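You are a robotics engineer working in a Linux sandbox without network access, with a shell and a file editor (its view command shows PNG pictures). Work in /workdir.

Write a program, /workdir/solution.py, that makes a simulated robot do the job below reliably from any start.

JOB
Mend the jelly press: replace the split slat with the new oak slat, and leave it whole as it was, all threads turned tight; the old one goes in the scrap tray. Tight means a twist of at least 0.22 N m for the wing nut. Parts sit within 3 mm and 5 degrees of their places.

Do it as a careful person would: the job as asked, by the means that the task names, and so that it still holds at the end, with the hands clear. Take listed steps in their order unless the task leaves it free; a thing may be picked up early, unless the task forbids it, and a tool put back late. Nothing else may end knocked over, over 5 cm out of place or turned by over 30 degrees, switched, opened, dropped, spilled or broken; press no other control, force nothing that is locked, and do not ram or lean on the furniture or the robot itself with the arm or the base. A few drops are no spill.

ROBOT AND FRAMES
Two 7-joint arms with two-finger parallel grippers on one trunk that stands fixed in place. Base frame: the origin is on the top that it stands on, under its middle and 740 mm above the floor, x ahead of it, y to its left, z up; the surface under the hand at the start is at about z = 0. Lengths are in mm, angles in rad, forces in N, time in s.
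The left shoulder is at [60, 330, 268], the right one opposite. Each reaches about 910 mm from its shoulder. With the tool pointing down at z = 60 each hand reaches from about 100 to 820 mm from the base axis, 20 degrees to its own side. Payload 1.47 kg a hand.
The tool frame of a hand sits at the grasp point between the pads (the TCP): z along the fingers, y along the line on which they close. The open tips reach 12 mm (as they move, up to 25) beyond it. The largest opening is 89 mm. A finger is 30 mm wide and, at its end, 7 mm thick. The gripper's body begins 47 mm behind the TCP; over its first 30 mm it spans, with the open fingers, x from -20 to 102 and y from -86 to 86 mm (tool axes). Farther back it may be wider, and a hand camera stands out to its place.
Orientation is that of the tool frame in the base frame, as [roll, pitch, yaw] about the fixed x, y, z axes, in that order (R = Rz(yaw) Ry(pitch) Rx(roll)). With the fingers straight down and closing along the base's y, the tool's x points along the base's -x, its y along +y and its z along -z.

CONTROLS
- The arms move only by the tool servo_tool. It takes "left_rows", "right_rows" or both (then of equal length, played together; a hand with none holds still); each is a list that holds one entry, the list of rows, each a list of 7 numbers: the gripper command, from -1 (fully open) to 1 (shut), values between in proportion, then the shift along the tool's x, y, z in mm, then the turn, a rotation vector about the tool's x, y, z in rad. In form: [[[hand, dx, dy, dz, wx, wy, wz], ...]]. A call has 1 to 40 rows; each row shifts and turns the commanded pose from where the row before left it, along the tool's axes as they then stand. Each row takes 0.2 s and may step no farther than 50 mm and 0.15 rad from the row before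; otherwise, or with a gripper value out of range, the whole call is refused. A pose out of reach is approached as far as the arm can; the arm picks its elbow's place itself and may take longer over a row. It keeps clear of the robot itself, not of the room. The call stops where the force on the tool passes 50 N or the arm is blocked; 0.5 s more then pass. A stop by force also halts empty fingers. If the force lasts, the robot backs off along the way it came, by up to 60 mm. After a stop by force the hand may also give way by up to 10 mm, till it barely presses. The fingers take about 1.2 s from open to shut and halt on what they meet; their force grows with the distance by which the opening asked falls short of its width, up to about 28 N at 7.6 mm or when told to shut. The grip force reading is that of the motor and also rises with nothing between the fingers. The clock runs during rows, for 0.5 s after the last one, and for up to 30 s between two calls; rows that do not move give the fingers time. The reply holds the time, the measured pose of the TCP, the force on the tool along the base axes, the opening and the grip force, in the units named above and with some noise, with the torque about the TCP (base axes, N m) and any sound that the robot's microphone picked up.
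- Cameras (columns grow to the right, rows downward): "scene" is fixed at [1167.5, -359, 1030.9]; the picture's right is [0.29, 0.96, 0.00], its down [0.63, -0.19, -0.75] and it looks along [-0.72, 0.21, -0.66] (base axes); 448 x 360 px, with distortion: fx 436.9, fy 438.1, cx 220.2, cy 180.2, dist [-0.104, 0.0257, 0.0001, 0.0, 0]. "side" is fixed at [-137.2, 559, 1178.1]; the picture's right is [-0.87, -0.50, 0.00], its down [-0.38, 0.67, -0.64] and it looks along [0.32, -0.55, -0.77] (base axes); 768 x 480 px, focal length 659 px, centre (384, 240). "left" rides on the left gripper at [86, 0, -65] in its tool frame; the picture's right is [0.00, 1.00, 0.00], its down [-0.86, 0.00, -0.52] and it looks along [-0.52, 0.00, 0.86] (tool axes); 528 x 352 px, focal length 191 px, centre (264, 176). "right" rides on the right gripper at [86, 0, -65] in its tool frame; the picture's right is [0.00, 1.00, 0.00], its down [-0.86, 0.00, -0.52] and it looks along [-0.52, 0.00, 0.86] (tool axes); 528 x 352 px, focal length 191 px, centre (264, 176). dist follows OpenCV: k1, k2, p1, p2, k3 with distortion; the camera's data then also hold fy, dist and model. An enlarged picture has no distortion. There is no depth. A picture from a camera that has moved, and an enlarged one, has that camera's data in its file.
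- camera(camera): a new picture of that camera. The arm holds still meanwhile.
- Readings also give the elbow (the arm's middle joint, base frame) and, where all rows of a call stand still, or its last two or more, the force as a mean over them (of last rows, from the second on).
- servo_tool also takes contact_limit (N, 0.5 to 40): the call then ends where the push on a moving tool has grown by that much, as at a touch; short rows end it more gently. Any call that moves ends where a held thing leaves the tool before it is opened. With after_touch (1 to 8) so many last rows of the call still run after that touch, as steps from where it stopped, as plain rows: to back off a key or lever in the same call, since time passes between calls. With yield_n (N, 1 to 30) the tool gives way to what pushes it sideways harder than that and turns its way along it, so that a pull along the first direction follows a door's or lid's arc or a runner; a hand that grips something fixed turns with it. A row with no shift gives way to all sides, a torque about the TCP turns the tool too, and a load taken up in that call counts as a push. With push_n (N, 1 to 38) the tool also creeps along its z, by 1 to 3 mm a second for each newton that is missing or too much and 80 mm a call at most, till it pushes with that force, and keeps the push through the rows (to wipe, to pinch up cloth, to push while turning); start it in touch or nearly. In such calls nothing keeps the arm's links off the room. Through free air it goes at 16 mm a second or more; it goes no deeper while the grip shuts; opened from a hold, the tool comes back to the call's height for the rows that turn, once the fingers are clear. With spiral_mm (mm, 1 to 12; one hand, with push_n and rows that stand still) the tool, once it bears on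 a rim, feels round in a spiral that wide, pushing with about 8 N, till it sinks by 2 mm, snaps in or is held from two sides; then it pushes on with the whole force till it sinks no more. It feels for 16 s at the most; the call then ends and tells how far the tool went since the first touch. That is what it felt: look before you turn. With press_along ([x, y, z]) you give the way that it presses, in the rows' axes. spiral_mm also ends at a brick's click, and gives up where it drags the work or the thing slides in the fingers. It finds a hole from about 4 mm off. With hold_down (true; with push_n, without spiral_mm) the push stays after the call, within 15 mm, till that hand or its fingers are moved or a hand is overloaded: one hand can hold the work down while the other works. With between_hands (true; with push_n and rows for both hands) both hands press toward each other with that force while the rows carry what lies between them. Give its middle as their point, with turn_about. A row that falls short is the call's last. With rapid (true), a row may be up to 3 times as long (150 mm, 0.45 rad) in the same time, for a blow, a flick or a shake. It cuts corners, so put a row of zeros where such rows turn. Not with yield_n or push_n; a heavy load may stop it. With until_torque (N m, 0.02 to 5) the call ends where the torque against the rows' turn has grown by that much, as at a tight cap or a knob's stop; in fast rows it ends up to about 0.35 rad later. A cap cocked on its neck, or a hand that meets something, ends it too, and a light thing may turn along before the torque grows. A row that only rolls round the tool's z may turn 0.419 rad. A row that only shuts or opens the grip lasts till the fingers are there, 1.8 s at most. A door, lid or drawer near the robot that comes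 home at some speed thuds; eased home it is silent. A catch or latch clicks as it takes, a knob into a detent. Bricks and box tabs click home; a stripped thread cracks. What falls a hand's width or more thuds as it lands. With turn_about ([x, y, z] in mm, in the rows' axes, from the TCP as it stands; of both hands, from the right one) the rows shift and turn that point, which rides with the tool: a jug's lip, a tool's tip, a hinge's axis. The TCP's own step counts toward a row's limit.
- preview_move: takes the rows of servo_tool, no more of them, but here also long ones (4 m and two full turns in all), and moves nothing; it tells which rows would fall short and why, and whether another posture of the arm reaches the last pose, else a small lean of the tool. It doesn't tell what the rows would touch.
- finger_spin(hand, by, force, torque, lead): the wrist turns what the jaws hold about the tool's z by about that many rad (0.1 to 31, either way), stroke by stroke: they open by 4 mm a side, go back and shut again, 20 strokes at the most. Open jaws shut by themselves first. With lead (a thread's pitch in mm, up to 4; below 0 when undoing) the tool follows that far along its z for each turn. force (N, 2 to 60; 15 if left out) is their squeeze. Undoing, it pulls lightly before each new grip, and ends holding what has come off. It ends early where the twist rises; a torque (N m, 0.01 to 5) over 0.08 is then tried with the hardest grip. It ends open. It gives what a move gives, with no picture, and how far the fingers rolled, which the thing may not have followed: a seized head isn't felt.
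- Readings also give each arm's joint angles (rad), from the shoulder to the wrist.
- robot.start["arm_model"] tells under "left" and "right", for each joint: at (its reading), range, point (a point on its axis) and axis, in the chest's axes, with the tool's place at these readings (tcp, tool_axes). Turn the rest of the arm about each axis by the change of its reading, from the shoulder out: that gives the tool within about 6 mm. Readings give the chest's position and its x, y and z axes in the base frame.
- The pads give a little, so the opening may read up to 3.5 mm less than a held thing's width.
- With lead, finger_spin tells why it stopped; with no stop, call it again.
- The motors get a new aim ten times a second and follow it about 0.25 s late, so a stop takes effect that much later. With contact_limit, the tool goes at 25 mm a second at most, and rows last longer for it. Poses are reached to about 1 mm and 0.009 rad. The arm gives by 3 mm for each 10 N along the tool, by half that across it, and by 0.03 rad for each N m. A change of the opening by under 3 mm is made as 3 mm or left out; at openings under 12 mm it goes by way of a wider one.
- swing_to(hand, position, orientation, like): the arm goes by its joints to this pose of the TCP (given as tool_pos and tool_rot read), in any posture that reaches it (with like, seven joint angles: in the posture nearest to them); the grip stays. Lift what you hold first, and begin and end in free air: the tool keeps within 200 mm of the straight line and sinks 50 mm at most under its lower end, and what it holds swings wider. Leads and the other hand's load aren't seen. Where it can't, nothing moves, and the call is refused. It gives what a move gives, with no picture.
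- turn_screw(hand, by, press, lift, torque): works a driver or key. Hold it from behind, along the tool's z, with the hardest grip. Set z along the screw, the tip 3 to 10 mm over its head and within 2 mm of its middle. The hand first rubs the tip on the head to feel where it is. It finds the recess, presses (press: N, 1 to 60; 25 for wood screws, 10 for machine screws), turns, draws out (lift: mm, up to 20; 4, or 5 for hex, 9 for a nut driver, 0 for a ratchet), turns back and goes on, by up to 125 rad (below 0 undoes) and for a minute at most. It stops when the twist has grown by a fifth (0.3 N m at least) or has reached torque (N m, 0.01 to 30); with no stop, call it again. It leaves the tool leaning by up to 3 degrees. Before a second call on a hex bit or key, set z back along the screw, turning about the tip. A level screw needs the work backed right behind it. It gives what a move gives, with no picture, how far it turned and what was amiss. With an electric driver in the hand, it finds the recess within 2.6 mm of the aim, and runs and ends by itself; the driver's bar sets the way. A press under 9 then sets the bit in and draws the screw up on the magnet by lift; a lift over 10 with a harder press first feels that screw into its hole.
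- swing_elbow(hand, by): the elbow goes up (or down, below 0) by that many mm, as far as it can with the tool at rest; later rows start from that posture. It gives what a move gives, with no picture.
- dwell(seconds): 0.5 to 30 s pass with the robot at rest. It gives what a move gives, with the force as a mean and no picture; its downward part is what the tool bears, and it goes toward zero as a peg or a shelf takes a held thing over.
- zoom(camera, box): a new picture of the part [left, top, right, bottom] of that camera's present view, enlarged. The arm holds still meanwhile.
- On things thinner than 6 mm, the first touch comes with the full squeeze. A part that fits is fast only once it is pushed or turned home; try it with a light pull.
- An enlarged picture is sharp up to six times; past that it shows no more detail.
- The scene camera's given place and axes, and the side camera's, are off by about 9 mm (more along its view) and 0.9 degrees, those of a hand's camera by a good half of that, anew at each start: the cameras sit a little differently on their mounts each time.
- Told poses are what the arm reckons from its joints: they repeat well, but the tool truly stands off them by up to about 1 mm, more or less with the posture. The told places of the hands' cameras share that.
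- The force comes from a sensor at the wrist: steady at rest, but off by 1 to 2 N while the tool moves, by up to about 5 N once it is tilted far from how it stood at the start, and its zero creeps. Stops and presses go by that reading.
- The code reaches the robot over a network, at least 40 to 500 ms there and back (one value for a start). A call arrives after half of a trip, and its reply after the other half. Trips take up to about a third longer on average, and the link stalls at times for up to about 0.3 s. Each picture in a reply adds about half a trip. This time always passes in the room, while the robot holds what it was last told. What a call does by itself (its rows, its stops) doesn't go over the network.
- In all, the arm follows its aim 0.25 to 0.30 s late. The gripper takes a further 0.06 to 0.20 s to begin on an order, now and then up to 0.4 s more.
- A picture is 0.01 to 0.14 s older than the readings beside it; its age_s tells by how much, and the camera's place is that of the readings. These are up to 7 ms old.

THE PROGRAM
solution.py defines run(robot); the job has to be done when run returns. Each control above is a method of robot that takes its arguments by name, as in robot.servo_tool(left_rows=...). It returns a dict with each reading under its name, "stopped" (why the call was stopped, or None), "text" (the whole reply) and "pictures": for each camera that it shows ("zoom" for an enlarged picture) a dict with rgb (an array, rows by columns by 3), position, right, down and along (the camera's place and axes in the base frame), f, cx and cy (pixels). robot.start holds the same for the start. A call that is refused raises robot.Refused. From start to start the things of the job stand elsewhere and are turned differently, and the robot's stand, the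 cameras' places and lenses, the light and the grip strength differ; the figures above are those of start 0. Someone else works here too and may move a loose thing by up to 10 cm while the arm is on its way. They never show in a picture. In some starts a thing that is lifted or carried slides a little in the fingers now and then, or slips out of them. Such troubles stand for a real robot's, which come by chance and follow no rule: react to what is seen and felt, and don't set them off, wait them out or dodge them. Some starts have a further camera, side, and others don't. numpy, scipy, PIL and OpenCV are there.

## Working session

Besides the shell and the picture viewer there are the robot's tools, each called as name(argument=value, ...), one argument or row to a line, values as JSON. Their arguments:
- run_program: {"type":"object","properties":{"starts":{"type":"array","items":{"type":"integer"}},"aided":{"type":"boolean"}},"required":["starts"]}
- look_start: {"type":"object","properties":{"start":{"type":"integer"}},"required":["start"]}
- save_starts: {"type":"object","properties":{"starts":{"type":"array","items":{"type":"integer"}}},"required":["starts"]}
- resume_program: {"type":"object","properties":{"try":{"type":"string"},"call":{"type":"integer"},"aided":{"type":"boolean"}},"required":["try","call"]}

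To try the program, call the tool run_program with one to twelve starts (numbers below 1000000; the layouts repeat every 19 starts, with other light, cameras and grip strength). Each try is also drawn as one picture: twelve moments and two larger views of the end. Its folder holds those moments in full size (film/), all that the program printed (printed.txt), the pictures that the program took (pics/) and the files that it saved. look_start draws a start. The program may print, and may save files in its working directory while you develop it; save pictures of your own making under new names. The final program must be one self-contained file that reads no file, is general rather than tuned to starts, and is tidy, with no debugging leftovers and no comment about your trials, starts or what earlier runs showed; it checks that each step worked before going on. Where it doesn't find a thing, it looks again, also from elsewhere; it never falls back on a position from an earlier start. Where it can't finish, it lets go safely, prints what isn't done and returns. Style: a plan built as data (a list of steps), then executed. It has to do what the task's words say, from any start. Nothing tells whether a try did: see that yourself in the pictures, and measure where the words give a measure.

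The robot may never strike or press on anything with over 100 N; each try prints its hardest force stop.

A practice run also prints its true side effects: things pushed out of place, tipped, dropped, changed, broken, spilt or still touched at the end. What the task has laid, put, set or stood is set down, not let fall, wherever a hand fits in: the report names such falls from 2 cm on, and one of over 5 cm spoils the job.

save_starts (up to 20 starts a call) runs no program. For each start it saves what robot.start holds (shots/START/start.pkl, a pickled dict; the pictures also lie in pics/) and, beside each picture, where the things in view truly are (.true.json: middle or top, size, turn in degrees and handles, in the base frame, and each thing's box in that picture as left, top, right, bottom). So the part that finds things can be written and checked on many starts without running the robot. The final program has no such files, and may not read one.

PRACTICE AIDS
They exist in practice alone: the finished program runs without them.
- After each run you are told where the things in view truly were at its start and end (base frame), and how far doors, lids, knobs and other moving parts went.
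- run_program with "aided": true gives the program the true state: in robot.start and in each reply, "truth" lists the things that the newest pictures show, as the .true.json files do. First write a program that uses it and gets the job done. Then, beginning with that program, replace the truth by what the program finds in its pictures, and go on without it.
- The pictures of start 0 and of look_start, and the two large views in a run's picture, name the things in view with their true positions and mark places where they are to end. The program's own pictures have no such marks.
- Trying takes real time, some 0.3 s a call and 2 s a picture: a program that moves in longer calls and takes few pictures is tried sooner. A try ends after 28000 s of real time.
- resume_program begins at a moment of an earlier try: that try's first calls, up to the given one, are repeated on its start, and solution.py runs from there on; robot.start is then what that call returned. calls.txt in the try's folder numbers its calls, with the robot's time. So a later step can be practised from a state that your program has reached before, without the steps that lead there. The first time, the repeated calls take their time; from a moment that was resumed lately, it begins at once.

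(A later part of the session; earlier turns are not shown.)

run_program(
  starts=[0],
  aided=true,
)

```text
start 0: the program ran to its end; ended at 82 s after 29 calls; force stops 0; side effects: none; picture: runs/017_start0/film.png
truly, at the start (base frame, mm): jelly press base middle [295.0, 53.0, 109.0], turned -115.0 degrees; oak slat middle [253.0, -267.0, 52.0], turned -89.0 degrees; oak slat middle [249.0, 44.0, 68.0], turned -79.0 degrees; oak slat middle [289.0, 7.0, 68.0], turned -7.0 degrees; oak slat middle [317.0, 12.0, 68.0], turned 29.0 degrees; oak slat middle [336.0, 33.0, 68.0], turned 65.0 degrees; oak slat middle [340.0, 61.0, 68.0], turned 101.0 degrees; oak slat middle [326.0, 86.0, 68.0], turned 137.0 degrees; oak slat middle [301.0, 98.0, 68.0], turned 173.0 degrees; oak slat middle [273.0, 93.0, 68.0], turned -151.0 degrees; cage hoop middle [295.0, 53.0, 104.0], turned -115.0 degrees; filling collar middle [295.0, 53.0, 123.0], turned -115.0 degrees; press yoke middle [295.0, 53.0, 183.0], turned -115.0 degrees; wing nut middle [332.0, 131.0, 202.0], turned -115.0 degrees; wing nut middle [257.0, -26.0, 202.0], turned -115.0 degrees; split slat middle [253.0, 72.0, 68.0], turned -115.0 degrees
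truly, at the end (base frame, mm): jelly press base middle [295.0, 53.0, 109.0], turned -115.0 degrees; oak slat middle [253.0, -267.0, 52.0], turned -89.0 degrees; oak slat middle [249.0, 44.0, 68.0], turned -79.0 degrees; oak slat middle [263.0, 19.0, 68.0], turned -43.0 degrees; oak slat middle [289.0, 7.0, 68.0], turned -7.0 degrees; oak slat middle [317.0, 12.0, 68.0], turned 29.0 degrees; oak slat middle [336.0, 33.0, 68.0], turned 65.0 degrees; oak slat middle [340.0, 61.0, 68.0], turned 101.0 degrees; oak slat middle [326.0, 86.0, 68.0], turned 137.0 degrees; oak slat middle [301.0, 98.0, 68.0], turned 173.0 degrees; oak slat middle [273.0, 93.0, 68.0], turned -151.0 degrees; cage hoop middle [295.0, 53.0, 104.0], turned -115.0 degrees; filling collar middle [295.0, 53.0, 123.0], turned -115.0 degrees; press yoke middle [295.0, 53.0, 183.0], turned -115.0 degrees; wing nut middle [332.0, 131.0, 202.0], turned -115.0 degrees; wing nut middle [257.0, -26.0, 202.0], turned -115.0 degrees
first wing nut: the arm was held up on its way
Stopped: the arm was held up on its way. Not done: take off the first wing nut; take off the second wing nut; take off the yoke; take off the collar; take off the hoop; find the split slat; lay the split slat in the scrap tray; put in the new slat; put the hoop back; put the collar back; put the yoke back; start the second wing nut; tighten the second wing nut; start the first wing nut; tighten the first wing nut
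```

```bash
cd /workdir && ls && ls runs | tail -20 && ls runs/017_start0 && wc -l src/*.py dev/*.py && cat build.sh
```

```text
build.sh
dev
lay.py
pics
runs
shots
solution.py
src
start0
012_start0
013_start1
013_start2
013_start3
013_start4
013_start5
013_start6
013_start7
013_start8
014_start0
015_start0
015_start10
015_start11
015_start12
015_start15
015_start16
015_start18
015_start6
016_start10
017_start0
calls.txt
film
film.png
fit_0007_0.jpg
fit_0007_1.jpg
fit_0012_0.jpg
fit_0015_0.jpg
fit_0018_0.jpg
fit_0021_0.jpg
fit_0021_1.jpg
fit_0026_0.jpg
log.txt
pics
printed.txt
solution.py
state_00_call0.pkl
state_01_call21.pkl
state_02_call26.pkl
state_03_call26.pkl
    71 src/a_head.py
   110 src/b_shape.py
   109 src/c_parts.py
   210 src/d_vision.py
   130 src/e_arm.py
   116 src/f_scene.py
   536 src/g_job.py
    92 dev/base.py
    98 dev/dims.py
    21 dev/ex1.py
    17 dev/ex10.py
    15 dev/ex11.py
    23 dev/ex12.py
    18 dev/ex13.py
    16 dev/ex14.py
     9 dev/ex15.py
    30 dev/ex2.py
    24 dev/ex3.py
    37 dev/ex4.py
    14 dev/ex5.py
    33 dev/ex6.py
    18 dev/ex7.py
    32 dev/ex8.py
    32 dev/ex9.py
    29 dev/lib.py
    16 dev/mont.py
    20 dev/ortho.py
    14 dev/t1.py
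    11 dev/t2.py
    28 dev/t3.py
    57 dev/z_debug.py
  1986 total
#!/bin/bash
cd /workdir; cat src/[a-y]_*.py "$@" > solution.py; python -c "import solution"
```

```bash
cd /workdir && cat src/a_head.py src/b_shape.py src/c_parts.py
```

```text
"""Mend the jelly press: take it apart, swap the split slat for the new one, build it up again.

The right arm does the work. Parts are found by fitting their edges to pictures from the hand
camera, whose mount is first calibrated on the press. Lengths are in mm, angles in rad.
"""
import itertools
from collections import namedtuple

import cv2
import numpy as np
from scipy.spatial.transform import Rotation

deg = np.radians
UP = np.array([0.0, 0.0, 1.0])


class Trouble(Exception):
    """A step did not go as planned."""


# ---------------------------------------------------------------- poses (4 x 4 matrices)

def shift(x=0.0, y=0.0, z=0.0):
    pose = np.eye(4)
    pose[:3, 3] = x, y, z
    return pose


def turn(x=0.0, y=0.0, z=0.0):
    pose = np.eye(4)
    pose[:3, :3] = Rotation.from_rotvec([x, y, z]).as_matrix()
    return pose


def standing(x, y, z, yaw=0.0):
    return shift(x, y, z) @ turn(z=yaw)


def inverse(pose):
    return np.linalg.inv(pose)


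def moved(pose, points):
    return np.asarray(points, float) @ pose[:3, :3].T + pose[:3, 3]


def rotvec(pose):
    return Rotation.from_matrix(pose[:3, :3]).as_rotvec()


def yaw_of(pose):
    return np.arctan2(pose[1, 0], pose[0, 0])


def tilt_of(pose):
    return np.arccos(np.clip(pose[2, 2], -1, 1))


def wrap(angle, period=2 * np.pi):
    return (angle + period / 2) % period - period / 2


def unit(vectors):
    return vectors / np.maximum(np.linalg.norm(vectors, axis=-1, keepdims=True), 1e-12)


def span(first, second):
    """Level distance between two poses."""
    return np.linalg.norm(first[:2, 3] - second[:2, 3])


# ---------------------------------------------------------------- shapes
# A solid is a closed stack of rings of points, shaped (rings, points, 3).

def lathe(*profile, sides=36, x=0.0):
    """The solid swept by a closed (radius, height) profile about an upright axis."""
    angle = (np.arange(sides) + 0.5) * 2 * np.pi / sides
    return np.array([np.c_[x + r * np.cos(angle), r * np.sin(angle), np.full(sides, z)]
                     for r, z in profile])


def rod(radius, low, high, sides=24, x=0.0):
    return lathe((0, low), (radius, low), (radius, high), (0, high), sides=sides, x=x)


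def loft(*layers):
    """The solid through (outline, height) layers, from the bottom up."""
    rings = [np.c_[outline, np.full(len(outline), z)] for outline, z in layers]
    caps = [np.tile(ring.mean(0), (len(ring), 1)) for ring in (rings[0], rings[-1])]
    return np.array([caps[0], *rings, caps[1]])


def oblong(half_x, half_y, x=0.0, y=0.0):
    return np.array([[1, -1], [1, 1], [-1, 1], [-1, -1]]) * [half_x, half_y] + [x, y]


def block(half_x, half_y, low, high, x=0.0, y=0.0):
    outline = oblong(half_x, half_y, x, y)
    return loft((outline, low), (outline, high))


def rounded(half_x, half_y, radius, z):
    """One ring: an oblong with round corners."""
    ring = [[cx + radius * np.cos(a), cy + radius * np.sin(a), z]
            for k, (cx, cy) in enumerate(oblong(half_x - radius, half_y - radius))
            for a in (k - 1 + np.linspace(0, 1, 5)) * np.pi / 2]
    return np.array(ring)


class Shape:
    """A thing's triangles, and points along those of its edges that can show in a picture.

    The plain solids hide what lies behind them, but their own edges are not looked for.
    """

    def __init__(self, solids, plain=(), spacing=3.0):
        triangles, edges = [], [np.empty((0, 12))]
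        for index, rings in enumerate([*solids, *plain]):
            beside, above = np.roll(rings, -1, 1), np.roll(rings, -1, 0)
            across = np.roll(beside, -1, 0)
            normal = unit(np.cross(across - rings, above - beside))
            triangles += [np.stack(corners, 2).reshape(-1, 3, 3)
                          for corners in ((rings, beside, across), (rings, across, above))]
            if index < len(solids):
                edges += [np.concatenate([rings, end, normal, np.roll(normal, 1, axis)], 2).reshape(-1, 12)
                          for end, axis in ((beside, 0), (above, 1))]
        triangles = np.concatenate(triangles)
        area = np.cross(triangles[:, 1] - triangles[:, 0], triangles[:, 2] - triangles[:, 0])
        self.triangles = triangles[np.linalg.norm(area, axis=1) > 1e-6]
        start, end, left, right = np.split(np.concatenate(edges), 4, axis=1)
        length = np.linalg.norm(end - start, axis=1)
        bend = np.sum(left * right, 1)
        real = (length > 0.3) & (bend < 0.9995) & (np.linalg.norm(left, axis=1) * np.linalg.norm(right, axis=1) > 0.5)
        count = np.where(real, np.maximum(1, np.round(length / spacing)), 0).astype(int)
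        edge = np.repeat(np.arange(len(count)), count)
        share = (np.arange(len(edge)) - (np.cumsum(count) - count)[edge] + 0.5) / count[edge]
        self.points = start[edge] + (end - start)[edge] * share[:, None]
        self.along = unit(end - start)[edge]
        self.left, self.right, self.sharp = left[edge], right[edge], bend[edge] < 0.87

    @classmethod
    def joined(cls, members):
        """One rigid shape made of (shape, pose) members."""
        whole = cls.__new__(cls)
        for name in ("triangles", "points"):
            setattr(whole, name, np.concatenate([moved(pose, getattr(s, name)) for s, pose in members]))
        for name in ("along", "left", "right"):
            setattr(whole, name, np.concatenate([getattr(s, name) @ pose[:3, :3].T for s, pose in members]))
        whole.sharp = np.concatenate([shape.sharp for shape, _ in members])
        return whole

    def facing(self, eye):
        """Which edge points lie on an outline or a crease, seen from eye (in the shape's frame)."""
        sight = unit(eye - self.points)
        left, right = np.sum(self.left * sight, 1), np.sum(self.right * sight, 1)
        end_on = np.abs(np.sum(self.along * sight, 1)) > 0.97
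        return ((left * right < 0) | (self.sharp & (left > 0) & (right > 0))) & ~end_on

    def skin(self, count=300):
        """Points spread evenly over the surface."""
        a, b, c = self.triangles.transpose(1, 0, 2)
        area = np.cumsum(np.linalg.norm(np.cross(b - a, c - a), axis=1))
        pick = np.searchsorted(area, (np.arange(count) + 0.5) * area[-1] / count)
        weights = np.random.default_rng(0).dirichlet(np.ones(3), count)
        return np.einsum("nk,nki->ni", weights, self.triangles[pick])


def in_sight(points, eye, things):
    """Which of the points none of the (shape, pose) things hides from eye."""
    rays = points - eye
    rays = (rays * (1 - 0.8 / np.linalg.norm(rays, axis=1, keepdims=True))).T.astype(np.float32)
    clear = np.ones(len(points), bool)
    for shape, pose in things:
        corners = moved(pose, shape.triangles) - eye
        corners = corners[np.linalg.det(corners) < -1.0]
        for first in range(0, len(corners), 200):
            weights = np.linalg.inv(corners[first:first + 200]).transpose(2, 0, 1).astype(np.float32) @ rays[:, clear]
            clear[clear] = ~((weights.min(0) > -1e-5) & (weights.sum(0) > 1)).any(0)
    return clear


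# ---------------------------------------------------------------- the parts
# Each part's origin is the middle of its underside; its x runs along its length.

BOARD_HALF = np.array([325.0, 125.0])
BOARD_TOP = 12.0
TRAY_FLOOR = 4.0
POST_X = 87.0
THREAD_PITCH = 1.25
DOWN = np.diag([-1.0, 1.0, -1.0, 1.0])


def decagon(*profile):
    """Like lathe, with ten flat sides at the profile's radii."""
    corners = [(radius / np.cos(np.pi / 10), z) for radius, z in profile]
    return moved(turn(z=np.pi / 10), lathe(*corners, sides=10))


def base_shape():
    half = np.array([[105, -28.5], [105, 28.5], [58.5, 72], [-58.5, 72]])
    plate = np.vstack([half, -half])
    solids = [loft((plate, 0), (plate, 16)),
              lathe((66, 16), (69, 16), (69, 28), (66, 28)),
              decagon((50.5, 16), (55.4, 16), (55.4, 36), (50.5, 36)),
              decagon((0, 16), (41.6, 16), (41.6, 36), (0, 36))]
    for x in (-POST_X, POST_X):
        solids += [rod(6.9, 16, 167, 16, x), lathe((0, 190), (4, 190), (4, 192), (3.1, 193), (0, 193), sides=20, x=x)]
    return Shape(solids, [solid for x in (-POST_X, POST_X) for solid in (rod(4, 167, 190, 8, x), rod(11, 16, 28, 8, x))])


def yoke_shape():
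    handle = moved(shift(z=109) @ turn(x=np.pi / 2), rod(3.9, -40, 40, 16))
    boss = lathe((0, 66), (14, 66), (12, 77), (0, 77), sides=24)
    holes = [rod(4.6, 65.9, 66.05, 16, x) for x in (-POST_X, POST_X)]
    return Shape([block(100, 14, 54, 66), boss, rod(9, 100, 116), handle, rod(33, 0, 10, 32), *holes], [rod(6, 10, 100, 8)])


def nut_shape():
    outline = np.array([[6.4, 2.5], [18.8, 8.6], [18.8, 19.5], [17.2, 22], [10.9, 22], [6, 11.4]])
    wing = moved(turn(x=np.pi / 2), loft((outline, -2.4), (outline, 2.4)))
    hub = lathe((4.3, 0), (9, 0), (8.05, 12.2), (4.3, 12.2), sides=24)
    return Shape([hub, wing, moved(turn(z=np.pi), wing)], spacing=1.5)


def tray_shape():
    rings = [(0.2, 0.2, 0.1, 0), (57.5, 47.5, 9, 0), (59, 49, 9.5, 24.5), (57.5, 47.5, 8, 24.5),
             (56, 46, 8, TRAY_FLOOR), (0.2, 0.2, 0.1, TRAY_FLOOR)]
    return Shape([np.array([rounded(*ring) for ring in rings])], spacing=4)


def hand_shape(opening):
    """The gripper with its camera and wrist, in the tool's frame."""
    tip, pad = np.sqrt(55 ** 2 - (opening / 2 - 9) ** 2) - 30, opening / 2
    solids = [block(29, 56, -120, -45, x=8), block(18, 30, -117, -76, x=-35), rod(52, -260, -115, 12),
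              block(14, 14, -92, -69, x=92)]
    for side in (-1, 1):
        solids += [block(15.5, 4, tip - 48, tip + 0.5, y=side * (pad + 3.6)),
                   block(9, 8, tip - 56, tip - 9, y=side * (pad + 8)),
                   loft((oblong(15, 26, y=side * 36), -46), (oblong(15, 12, y=side * (pad + 16)), tip - 33))]
    return Shape([], solids)


def is_red(rgb):
    red, green, blue = rgb.T
    return (red > 1.5 * green) & (red - green > 3 * (green - blue))


def is_blue(rgb):
    return rgb.T[2] > 1.2 * rgb.T[0]


def is_brass(rgb):
    red, green, blue = rgb.T
    return (blue < 0.5 * green) & (red < 2.2 * green)


def is_oak(rgb):
    red, green, blue = rgb.T
    return (red > 1.3 * blue) & (green > 1.08 * blue) & (red < 2.2 * green)


def is_grey(rgb):
    return rgb.T[0] < 1.6 * rgb.T[2] + 5


# The tool's pose in the part's frame, the opening to come in with and the width to expect.
Grip = namedtuple("Grip", "pose opening width play hover depth slack")
# looks: how many ways it can be turned about z and look the same (0 for any).
Kind = namedtuple("Kind", "shape colour looks grip", defaults=[None])

SLAT_SHAPE = Shape([loft((oblong(11, 4), 0), (oblong(11, 4), 76), (oblong(9.2, 2.2), 80))], spacing=2)
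BOARD = Kind(Shape([block(*BOARD_HALF, 0, BOARD_TOP)], spacing=8), is_oak, 2)
BASE = Kind(base_shape(), is_red, 2)
TRAY = Kind(tray_shape(), is_blue, 2)
HOLDER = Kind(Shape([block(22, 15.8, 0, 16)], spacing=2), is_oak, 2)
SLAT = Kind(SLAT_SHAPE, is_oak, 2, Grip(shift(z=87) @ DOWN, 20, 8, (0.5, 0.5, 5, 0.003, 0.003, 0.01), 90, 20, 0.6))
SPLIT_SLAT = SLAT._replace(colour=is_grey)
NUT = Kind(nut_shape(), is_brass, 2, Grip(shift(z=28) @ DOWN, 46, 16.7, (2, 2, 5, 0.03, 0.03, 0.3), 30, 6, 0.8))
YOKE = Kind(yoke_shape(), is_red, 2, Grip(shift(z=126) @ turn(z=np.pi / 2) @ DOWN, 46, 18, (3, 3, 5, 0.03, 0.03, 0.3), 42, 26, 1.2))
HOOP = Kind(Shape([lathe((54, 0), (57, 0), (57, 17), (40, 17), (40, 12), (51, 12))], spacing=4),
            is_red, 0, Grip(shift(0, -47.2, 30) @ DOWN, 38, 19, (3, 3, 5, 0.05, 0.05, 1e-6), 32, 12, 1.5))
COLLAR = Kind(Shape([lathe((36, 0), (39, 0), (39, 7), (45, 7), (45, 10), (52, 35), (49, 35), (42, 10), (36, 10))], spacing=4),
              is_grey, 0, Grip(shift(0, -48.5, 38.5) @ turn(x=deg(11)) @ DOWN, 26, 5.3, (3, 3, 5, 0.05, 0.05, 1e-6), 28, 7, 1.2))

# Where the parts sit, in the base's frame.
SLAT_SEATS = [turn(z=k * np.pi / 5) @ shift(0, -46, 16) for k in range(10)]
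HOOP_SEAT, COLLAR_SEAT, YOKE_SEAT = shift(z=84), shift(z=94), shift(z=113)
NUT_SEATS = [shift(x, 0, 179) for x in (-POST_X, POST_X)]
```

```bash
cd /workdir && cat src/d_vision.py src/e_arm.py src/f_scene.py
```

```text
# ---------------------------------------------------------------- vision

class Picture:
    """A picture, its camera's pose as told, and the things known to stand in its way."""

    def __init__(self, data, mount, blockers=()):
        self.rgb = np.asarray(data["rgb"], np.float32)
        self.told = shift(*data["position"])
        self.told[:3, :3] = Rotation.from_matrix(np.c_[data["right"], data["down"], data["along"]]).as_matrix()
        self.camera = self.told @ mount
        self.focal, self.centre = data["f"], np.array([data["cx"], data["cy"]]) - 0.5
        self.size = np.array(self.rgb.shape[1::-1])
        self.blockers = list(blockers)
        smooth = cv2.GaussianBlur(self.rgb, (0, 0), 0.8)
        self.slopes = [cv2.Sobel(smooth, -1, 1 - axis, axis, scale=1 / 8) for axis in (0, 1)]
        self.faint = max(1.2, 2.0 * float(np.median(np.linalg.norm(self.slopes[0], axis=2))))
        self._edge_maps = {}

    @property
    def eye(self):
        return self.camera[:3, 3]

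    def project(self, points):
        local = (points - self.eye) @ self.camera[:3, :3]
        return self.centre + self.focal * local[..., :2] / np.maximum(local[..., 2:], 1.0)

    def shows(self, pixels, margin=3):
        return ((pixels >= margin) & (pixels <= self.size - 1 - margin)).all(-1)

    def scale_at(self, point):
        """Pixels for each mm across the line of sight."""
        return self.focal / max((point - self.eye) @ self.camera[:3, 2], 20.0)

    @staticmethod
    def read(image, pixels):
        return cv2.remap(image, pixels.astype(np.float32), None, cv2.INTER_LINEAR, borderMode=cv2.BORDER_REPLICATE)

    def outline(self, shape, pose, others=(), most=2000):
        """Indices of the shape's edge points that this picture should show, thinned out to most."""
        points = moved(pose, shape.points)
        index = np.flatnonzero(shape.facing(moved(inverse(pose), self.eye)) & self.shows(self.project(points)))
        index = index[np.linspace(0, len(index) - 1, min(len(index), most)).astype(int)]
        return index[in_sight(points[index], self.eye, [*self.blockers, *others, (shape, pose)])]

    def colours(self, shape, pose, others=()):
        """The colours of the shape's visible surface."""
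        points = moved(pose, shape.skin())
        points = points[self.shows(self.project(points))]
        points = points[in_sight(points, self.eye, [*self.blockers, *others, (shape, pose)])]
        columns, rows = np.round(self.project(points)).astype(int).T
        return self.rgb[rows, columns]

    def trace(self, shape, pose, index):
        """Those edge points in space and in the picture, and the edges' normals in the picture."""
        points = moved(pose, shape.points[index])
        pixels = self.project(points)
        along = unit(self.project(moved(pose, shape.points[index] + 0.1 * shape.along[index])) - pixels)
        return points, pixels, along[:, ::-1] * [-1, 1]

    def edges_near(self, pixels, normals, reach):
        """Offset along each normal to the likeliest edge within reach, and its weight (0 for none)."""
        steps = np.arange(-np.ceil(reach) - 1, np.ceil(reach) + 1.1, 0.5)
        places = pixels[:, None] + normals[:, None] * steps[:, None]
        dx, dy = (self.read(slope, places) for slope in self.slopes)
        nx, ny = normals[:, 0, None, None], normals[:, 1, None, None]
        across = np.linalg.norm(dx * nx + dy * ny, axis=2)
        lengthwise = np.linalg.norm(dy * nx - dx * ny, axis=2)
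        before, here, after = across[:, :-2], across[:, 1:-1], across[:, 2:]
        peak = (here >= before) & (here > after) & (here > self.faint) & (here > 2 * lengthwise[:, 1:-1])
        offset = steps[1:-1] + 0.25 * (after - before) / np.maximum(2 * here - before - after, 1e-6)
        weight = np.where(peak & (np.abs(offset) <= reach), here / (here + 3 * self.faint), 0)
        best = np.argmax(weight * np.exp(-2 * (np.clip(offset / reach, -1, 1)) ** 2), 1)
        rows = np.arange(len(pixels))
        return np.where(weight[rows, best] > 0, offset[rows, best], 0), weight[rows, best]

    def edge_map(self, slack):
        """For eight directions, how much more edge runs that way within slack pixels than other ways."""
        slack = int(round(slack))
        if slack not in self._edge_maps:
            dx, dy = self.slopes
            xx, yy, xy = (np.sum(a * b, 2) for a, b in ((dx, dx), (dy, dy), (dx, dy)))
            power, direction = xx + yy, np.arctan2(2 * xy, xx - yy)
            strength = power / (power + (2.5 * self.faint) ** 2)
            disc = cv2.getStructuringElement(cv2.MORPH_ELLIPSE, (2 * slack + 1,) * 2)
            maps = np.array([cv2.GaussianBlur(
                cv2.dilate(strength * np.maximum(np.cos(direction - k * np.pi / 4), 0) ** 2, disc),
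                (0, 0), 0.4 + 0.4 * slack) for k in range(8)], np.float32)
            self._edge_maps[slack] = maps - 0.8 * maps.mean(0)
        return self._edge_maps[slack]


Fit = namedtuple("Fit", "pose share count")
# A play tells how far a thing may be off: along x, y, z and about them.
ON_LEVEL = (20, 20, 1e-3, 1e-5, 1e-5, 0.3)
NEARLY_LEVEL = (20, 20, 0.7, 0.003, 0.003, 0.3)
FREE = (20, 20, 20, 0.3, 0.3, 0.3)
MOUNT_PLAY = (5, 5, 5, 0.01, 0.01, 0.01)


def edge_equations(picture, shape, pose, index, reach):
    """Edge offsets in mm, their weights, and their slopes by the thing's pose and by the camera's."""
    points, pixels, normals = picture.trace(shape, pose, index)
    scale = picture.scale_at(points.mean(0))
    reach = max(reach * scale, 1.5)
    offset, weight = picture.edges_near(pixels, normals, reach)
    local = moved(inverse(picture.camera), points)
    slope = np.c_[normals, -np.sum(normals * local[:, :2], 1) / local[:, 2]] * picture.focal / local[:, 2:] / scale
    in_space = slope @ picture.camera[:3, :3].T
    by_pose = np.c_[in_space, np.cross(points - pose[:3, 3], in_space)]
    by_camera = -np.c_[slope, np.cross(local, slope)]
    noise = max(0.2, 0.5 / scale) * np.sqrt(max(1, len(index) / 100))
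    return offset / scale, weight / (1 + (3 * offset / reach) ** 2) / noise ** 2, by_pose, by_camera


def adjust(pictures, things, plays, reaches, others=(), calibrate=False):
    """Move the (shape, pose) things, each within its play, till their edges lie on the pictures' edges.

    With calibrate the camera's mount is adjusted as well. Returns the poses and the mount.
    """
    poses = [pose for _, pose in things]
    mount = inverse(pictures[0].told) @ pictures[0].camera
    stiffness = 1 / np.concatenate([*plays, MOUNT_PLAY if calibrate else [1e-9] * 6]) ** 2
    total = np.zeros(len(stiffness))
    for stage, reach in enumerate(reaches):
        if stage % 2 == 0:
            placed = [(shape, pose) for (shape, _), pose in zip(things, poses)]
            seen = [(picture, k, picture.outline(*placed[k], [*placed[:k], *placed[k + 1:], *others]))
                    for picture in pictures for k in range(len(things))]
        for _ in range(3):
            normal, gradient = np.diag(stiffness), -stiffness * total
            for picture, k, index in seen:
                if len(index):
                    offset, weight, *slopes = edge_equations(picture, things[k][0], poses[k], index, reach)
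                    slopes, columns = np.hstack(slopes), np.r_[6 * k:6 * k + 6, -6:0]
                    normal[np.ix_(columns, columns)] += (slopes.T * weight) @ slopes
                    gradient[columns] += slopes.T @ (weight * offset)
            step = np.linalg.solve(normal, gradient)
            total += step
            for k, change in enumerate(step[:-6].reshape(-1, 6)):
                origin = poses[k][:3, 3]
                poses[k] = shift(*(origin + change[:3])) @ turn(*change[3:]) @ shift(*-origin) @ poses[k]
            if calibrate:
                mount = mount @ shift(*step[-6:-3]) @ turn(*step[-3:])
                for picture in pictures:
                    picture.camera = picture.told @ mount
    return poses, mount


def judge(pictures, shape, pose, others=()):
    """The share of the shape's visible edge points that lie on an edge in the pictures."""
    hits = count = 0
    for picture in pictures:
        index = picture.outline(shape, pose, others)
        if len(index):
            points, pixels, normals = picture.trace(shape, pose, index)
            reach = max(0.4 * picture.scale_at(points.mean(0)), 1.0)
            hits += np.count_nonzero(picture.edges_near(pixels, normals, reach)[1])
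            count += len(index)
    return Fit(pose, hits / (count + 10), count)


def refine(pictures, shape, pose, play, others=(), reaches=(2.5, 1.5, 0.8, 0.5)):
    return judge(pictures, shape, adjust(pictures, [(shape, pose)], [play], reaches, others)[0][0], others)


def scan(pictures, shape, poses, offsets, step):
    """(score, pose) for each of the poses at the best of the offsets, judged by edges within half a step."""
    found = []
    for pose in poses:
        score, count = np.zeros(len(offsets)), 0
        for picture in pictures:
            index = picture.outline(shape, pose, most=250)
            if len(index):
                points, _, normals = picture.trace(shape, pose, index)
                way = np.round(np.arctan2(normals[:, 1], normals[:, 0]) * 8 / np.pi).astype(int) % 8
                pixels = np.round(picture.project(points + offsets[:, None])).astype(int)
                inside = picture.shows(pixels, 0)
                pixels[~inside] = 0
                edges = picture.edge_map(0.4 * step * picture.scale_at(pose[:3, 3]))
                score += np.sum(edges[way, pixels[..., 1], pixels[..., 0]] * inside, 1)
                count += len(index)
        found.append((score.max() / (count + 20), shift(*offsets[np.argmax(score)]) @ pose))
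    return found


def best_fit(pictures, shape, found, play, step, others=(), colour=None, tries=6):
    """Refine the likeliest of the (score, pose) finds and return the best fit that has the right colour."""
    fits = [Fit(np.eye(4), 0.0, 0)]
    for _, pose in sorted(found, key=lambda find: -find[0])[:tries]:
        fit = refine(pictures, shape, pose, play, others, (step, 0.6 * step, 1.5, 1.0, 0.6, 0.5))
        colours = np.concatenate([picture.colours(shape, fit.pose, others) for picture in pictures])
        if colour is None or np.count_nonzero(colour(colours)) > 0.3 * len(colours):
            fits.append(fit)
    return max(fits, key=lambda fit: fit.share)


def grid(half, step):
    """Level offsets that cover an oblong with these half sides."""
    lines = [np.arange(-np.ceil(side / step - 0.5), np.ceil(side / step - 0.5) + 1) * step
             for side in np.broadcast_to(half, 2)]
    return np.array([(x, y, 0.0) for x in lines[0] for y in lines[1]])


def turns(shape, step, sweep):
    """Turns about the vertical over the sweep, so close that no point of the shape moves much over a step."""
    radius = np.linalg.norm(shape.points[:, :2], axis=1).max()
    count = 2 * int(sweep * radius / (2.6 * step)) + 1
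    return [turn(z=sweep * (k - count // 2) / count) for k in range(count)]


# ---------------------------------------------------------------- the arm

SHOULDERS = {"left": np.array([60.0, 330.0]), "right": np.array([60.0, -330.0])}
FULL_OPENING = 89.0
WRIST_LIMIT = 2.9


class Dropped(Trouble):
    """The held thing has left the fingers."""


def pointing(position, yaw, pitch=0.0):
    """A tool pose with the fingers down; at yaw 0 the camera is on the robot's side."""
    return standing(*position, yaw) @ turn(y=-pitch) @ DOWN


def split_yaw(tool):
    """A tool's orientation as a yaw and the lean that is left."""
    upright = tool @ DOWN
    yaw = np.arctan2(upright[1, 0] - upright[0, 1], upright[0, 0] + upright[1, 1])
    return yaw, rotvec(turn(z=-yaw) @ upright)


class Hand:
    """One arm: its commanded pose (aim), its readings and its moves."""

    def __init__(self, robot, side):
        self.robot, self.side = robot, side
        self.reply = robot.start
        self.aim = self.pose
        self.opening = FULL_OPENING
        self.least_width = None

    def reading(self, name):
        return np.array(self.reply[f"{self.side}_{name}"], float)

    @property
    def pose(self):
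        pose = shift(*self.reading("tool_pos"))
        pose[:3, :3] = Rotation.from_euler("xyz", self.reading("tool_rot")).as_matrix()
        return pose

    @property
    def width(self):
        return float(self.reading("grip_width"))

    def bearing(self, tool):
        x, y = tool[:2, 3] - SHOULDERS[self.side]
        return np.arctan2(y, x)

    def wrist_angle(self, tool):
        """About where the last joint stands when the tool, pointing down, has this pose."""
        return wrap(self.bearing(tool) - split_yaw(tool)[0] - np.pi)

    def reaches(self, tool):
        distance = np.linalg.norm(tool[:2, 3] - SHOULDERS[self.side])
        return 170 < distance < 780 and abs(self.wrist_angle(tool)) < WRIST_LIMIT

    def line(self, start, goal, step=45.0, swing=0.14):
        """Poses along the straight way, turning the way round that the wrist allows."""
        (yaw, lean), (last_yaw, last_lean) = split_yaw(start), split_yaw(goal)
        joint, spin = self.reading("joint angles")[6], wrap(last_yaw - yaw)
        wrist = joint + wrap(self.wrist_angle(start) - joint) + self.bearing(goal) - self.bearing(start) - spin
        if abs(wrist) > np.pi:
            spin += 2 * np.pi * np.sign(wrist)
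        way, bend = goal[:3, 3] - start[:3, 3], last_lean - lean
        if np.linalg.norm(way) + 1000 * np.linalg.norm(np.r_[lean, last_lean]) < 1e-6:
            swing = 0.4
        count = int(np.ceil(max(np.linalg.norm(way) / step, (abs(spin) + np.linalg.norm(bend)) / swing, 1)))
        return [standing(*(start[:3, 3] + way * t), yaw + spin * t) @ turn(*(lean + bend * t)) @ DOWN
                for t in np.arange(1, count + 1) / count]

    def rows(self, start, poses):
        steps = [inverse(a) @ b for a, b in zip([start, *poses], poses)]
        return [[1 - 2 * self.opening / FULL_OPENING, *step[:3, 3].tolist(), *rotvec(step).tolist()] for step in steps]

    def play(self, poses, **options):
        """Send the tool through the poses. Tells whether it was stopped on the way."""
        for first in range(0, len(poses), 40):
            part = poses[first:first + 40]
            self.reply = self.robot.servo_tool(**{f"{self.side}_rows": [self.rows(self.aim, part)]}, **options)
            stopped = bool(self.reply["stopped"]) or np.linalg.norm((part[-1] - self.pose)[:3, 3]) > 8
            self.aim = self.pose if stopped else part[-1]
            if self.least_width and self.width < self.least_width:
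                self.least_width = None
                raise Dropped("it slipped out of the fingers")
            if stopped:
                return True
        return False

    def follow(self, poses):
        """A move through free air."""
        if self.play(poses):
            raise Trouble("the arm was held up on its way")

    def move(self, goal, step=45.0):
        self.follow(self.line(self.aim, goal, step))

    def settle(self, goal, point=(0, 0, 0), within=0.3):
        """Move to goal and correct till the given point of the tool's frame is where it should be."""
        self.move(goal)
        for _ in range(5):
            if np.linalg.norm((moved(goal, point) - moved(self.pose, point))[:2]) < within:
                break
            error = inverse(self.aim) @ self.pose
            self.aim = self.aim @ shift(*(0.7 * error[:3, 3])) @ turn(*(0.7 * rotvec(error)))
            self.move(goal)

    def feel(self, goal, limit, step=4.0):
        """Move toward goal till the push grows by limit. Tells whether it touched something."""
        return self.play(self.line(self.aim, goal, step), contact_limit=limit)

    def roll(self, angle, rise=0.0, swing=0.4, **options):
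        """Turn about the tool's own axis, anticlockwise from above, rising as it turns."""
        count = int(np.ceil(abs(angle) / swing))
        return self.play([self.aim @ shift(z=-rise * t) @ turn(z=-angle * t)
                          for t in np.arange(1, count + 1) / count], **options)

    def grip(self, opening):
        self.least_width = None
        if opening != self.opening:
            self.opening = opening
            self.play([self.aim])

    def twist(self):
        """The torque about the vertical, at rest."""
        self.play([self.aim] * 2)
        return self.reading("ft_torque")[2]


# ---------------------------------------------------------------- what is where

class Thing:
    """A thing of the job. It stands free or rides on a carrier: the press base or the hand."""

    def __init__(self, name, kind):
        self.name, self.kind = name, kind
        self.carrier = self.local = None

    @property
    def pose(self):
        return self.local if self.carrier is None else self.carrier.pose @ self.local

    @property
    def points(self):
        return moved(self.pose, self.kind.shape.points)

    def put(self, pose, carrier=None):
        self.carrier = carrier
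        self.local = pose if carrier is None else inverse(carrier.pose) @ pose

    def likenesses(self):
        """The turns about its own z that leave it looking the same."""
        count = self.kind.looks or 24
        return [turn(z=wrap(2 * np.pi * k / count)) for k in range(count)]


class Scene:
    def __init__(self):
        self.board, self.base = Thing("board", BOARD), Thing("press", BASE)
        self.tray, self.holder = Thing("scrap tray", TRAY), Thing("slat holder", HOLDER)
        self.yoke, self.collar, self.hoop = Thing("yoke", YOKE), Thing("collar", COLLAR), Thing("hoop", HOOP)
        self.nuts = [Thing("first wing nut", NUT), Thing("second wing nut", NUT)]
        self.slats = [Thing("slat", SLAT) for _ in SLAT_SEATS]
        self.new_slat, self.split_slat = Thing("new slat", SLAT), Thing("split slat", SPLIT_SLAT)
        self.seats = dict(zip([self.yoke, self.collar, self.hoop, *self.nuts, *self.slats],
                              [YOKE_SEAT, COLLAR_SEAT, HOOP_SEAT, *NUT_SEATS, *SLAT_SEATS]))
        for thing, seat in self.seats.items():
            thing.carrier, thing.local = self.base, seat
        self.things = [self.base, self.tray, self.holder, self.new_slat, self.split_slat, *self.seats]

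    def body(self, thing):
        """The thing's shape together with all that rides on it."""
        riders = [(rider.kind.shape, rider.local) for rider in self.things if rider.carrier is thing]
        return Shape.joined([(thing.kind.shape, np.eye(4)), *riders])

    def apart_from(self, *things):
        """(shape, pose) of all other things whose place is known."""
        return [(other.kind.shape, other.pose) for other in self.things
                if other not in things and other.carrier not in things and other.local is not None
                and (other.carrier is not self.base or self.base.local is not None)]

    def beyond_board(self, points):
        """How far the points lie outside the board's edge; below 0 on the board."""
        return (np.abs(moved(inverse(self.board.pose), points)[..., :2]) - BOARD_HALF).max(-1)

    def ground(self, points):
        return np.where(self.beyond_board(points) < 0, BOARD_TOP, 0.0)


class Relief:
    """The height of whatever stands on the table, widened by a margin."""

    CELL, CORNER, CELLS = 2.0, np.array([-150.0, -850.0]), (500, 800)

    def __init__(self, scene, solids, margin):
        heights = np.zeros(self.CELLS, np.float32)
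        robot = [(Shape([], [rod(85, 0, 330, 12)]), shift(*place)) for place in (*SHOULDERS.values(), (0, 0))]
        triangles = np.concatenate([moved(pose, shape.triangles)
                                    for shape, pose in [(BOARD.shape, scene.board.pose), *robot, *solids]])
        triangles = triangles[np.cross(triangles[:, 1] - triangles[:, 0], triangles[:, 2] - triangles[:, 0])[:, 2] > 0]
        tops = triangles[..., 2].max(1)
        corners = np.round((triangles[..., :2] - self.CORNER) / self.CELL)[..., ::-1].astype(np.int32)
        for k in np.argsort(tops):
            cv2.fillConvexPoly(heights, corners[k], float(tops[k]))
        # The instruction stand and the furniture rise behind the board.
        behind = self.CORNER[0] + self.CELL * np.arange(self.CELLS[0]) - scene.board.points[:, 0].max() - 15
        heights = np.maximum(heights, np.clip(1.8 * behind, 0, 260).astype(np.float32)[:, None])
        width = 2 * int(margin / self.CELL) + 1
        self.heights = cv2.dilate(heights, cv2.getStructuringElement(cv2.MORPH_ELLIPSE, (width, width)))

    def under(self, points):
        cells = np.clip(np.round((points[..., :2] - self.CORNER) / self.CELL), 0, np.array(self.CELLS) - 1).astype(int)
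        return self.heights[cells[..., 0], cells[..., 1]]

    def headroom(self, points):
        """The least height of the points above what stands under them."""
        return (points[..., 2] - self.under(points)).min(-1)


class Eyes:
    """The hand's camera."""

    def __init__(self, robot, hand):
        self.robot, self.hand = robot, hand
        self.mount = np.eye(4)
        self.view = Picture(robot.start["pictures"][hand.side], self.mount)
        self.bracket = inverse(hand.pose) @ self.view.told

    def picture(self, points=None, margin=10.0):
        """The whole view, or the part of it that shows the points, enlarged."""
        if points is None:
            data = self.robot.camera(camera=self.hand.side)["pictures"][self.hand.side]
        else:
            view = self.view
            view.camera = self.hand.pose @ self.bracket @ self.mount
            pixels = np.clip(view.project(points), 0, view.size)
            low, high = pixels.min(0), pixels.max(0)
            share = (high - low + 2 * margin * view.scale_at(points.mean(0))) / view.size
            half = view.size / 2 * np.clip(share.max(), 1 / 6, 0.99)
            centre = np.clip((low + high) / 2, half, view.size - half)
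            box = [int(round(side)) for side in (*(centre - half), *(centre + half))]
            data = self.robot.zoom(camera=self.hand.side, box=box)["pictures"]["zoom"]
        return Picture(data, self.mount, [(hand_shape(self.hand.width), self.hand.pose)])
```

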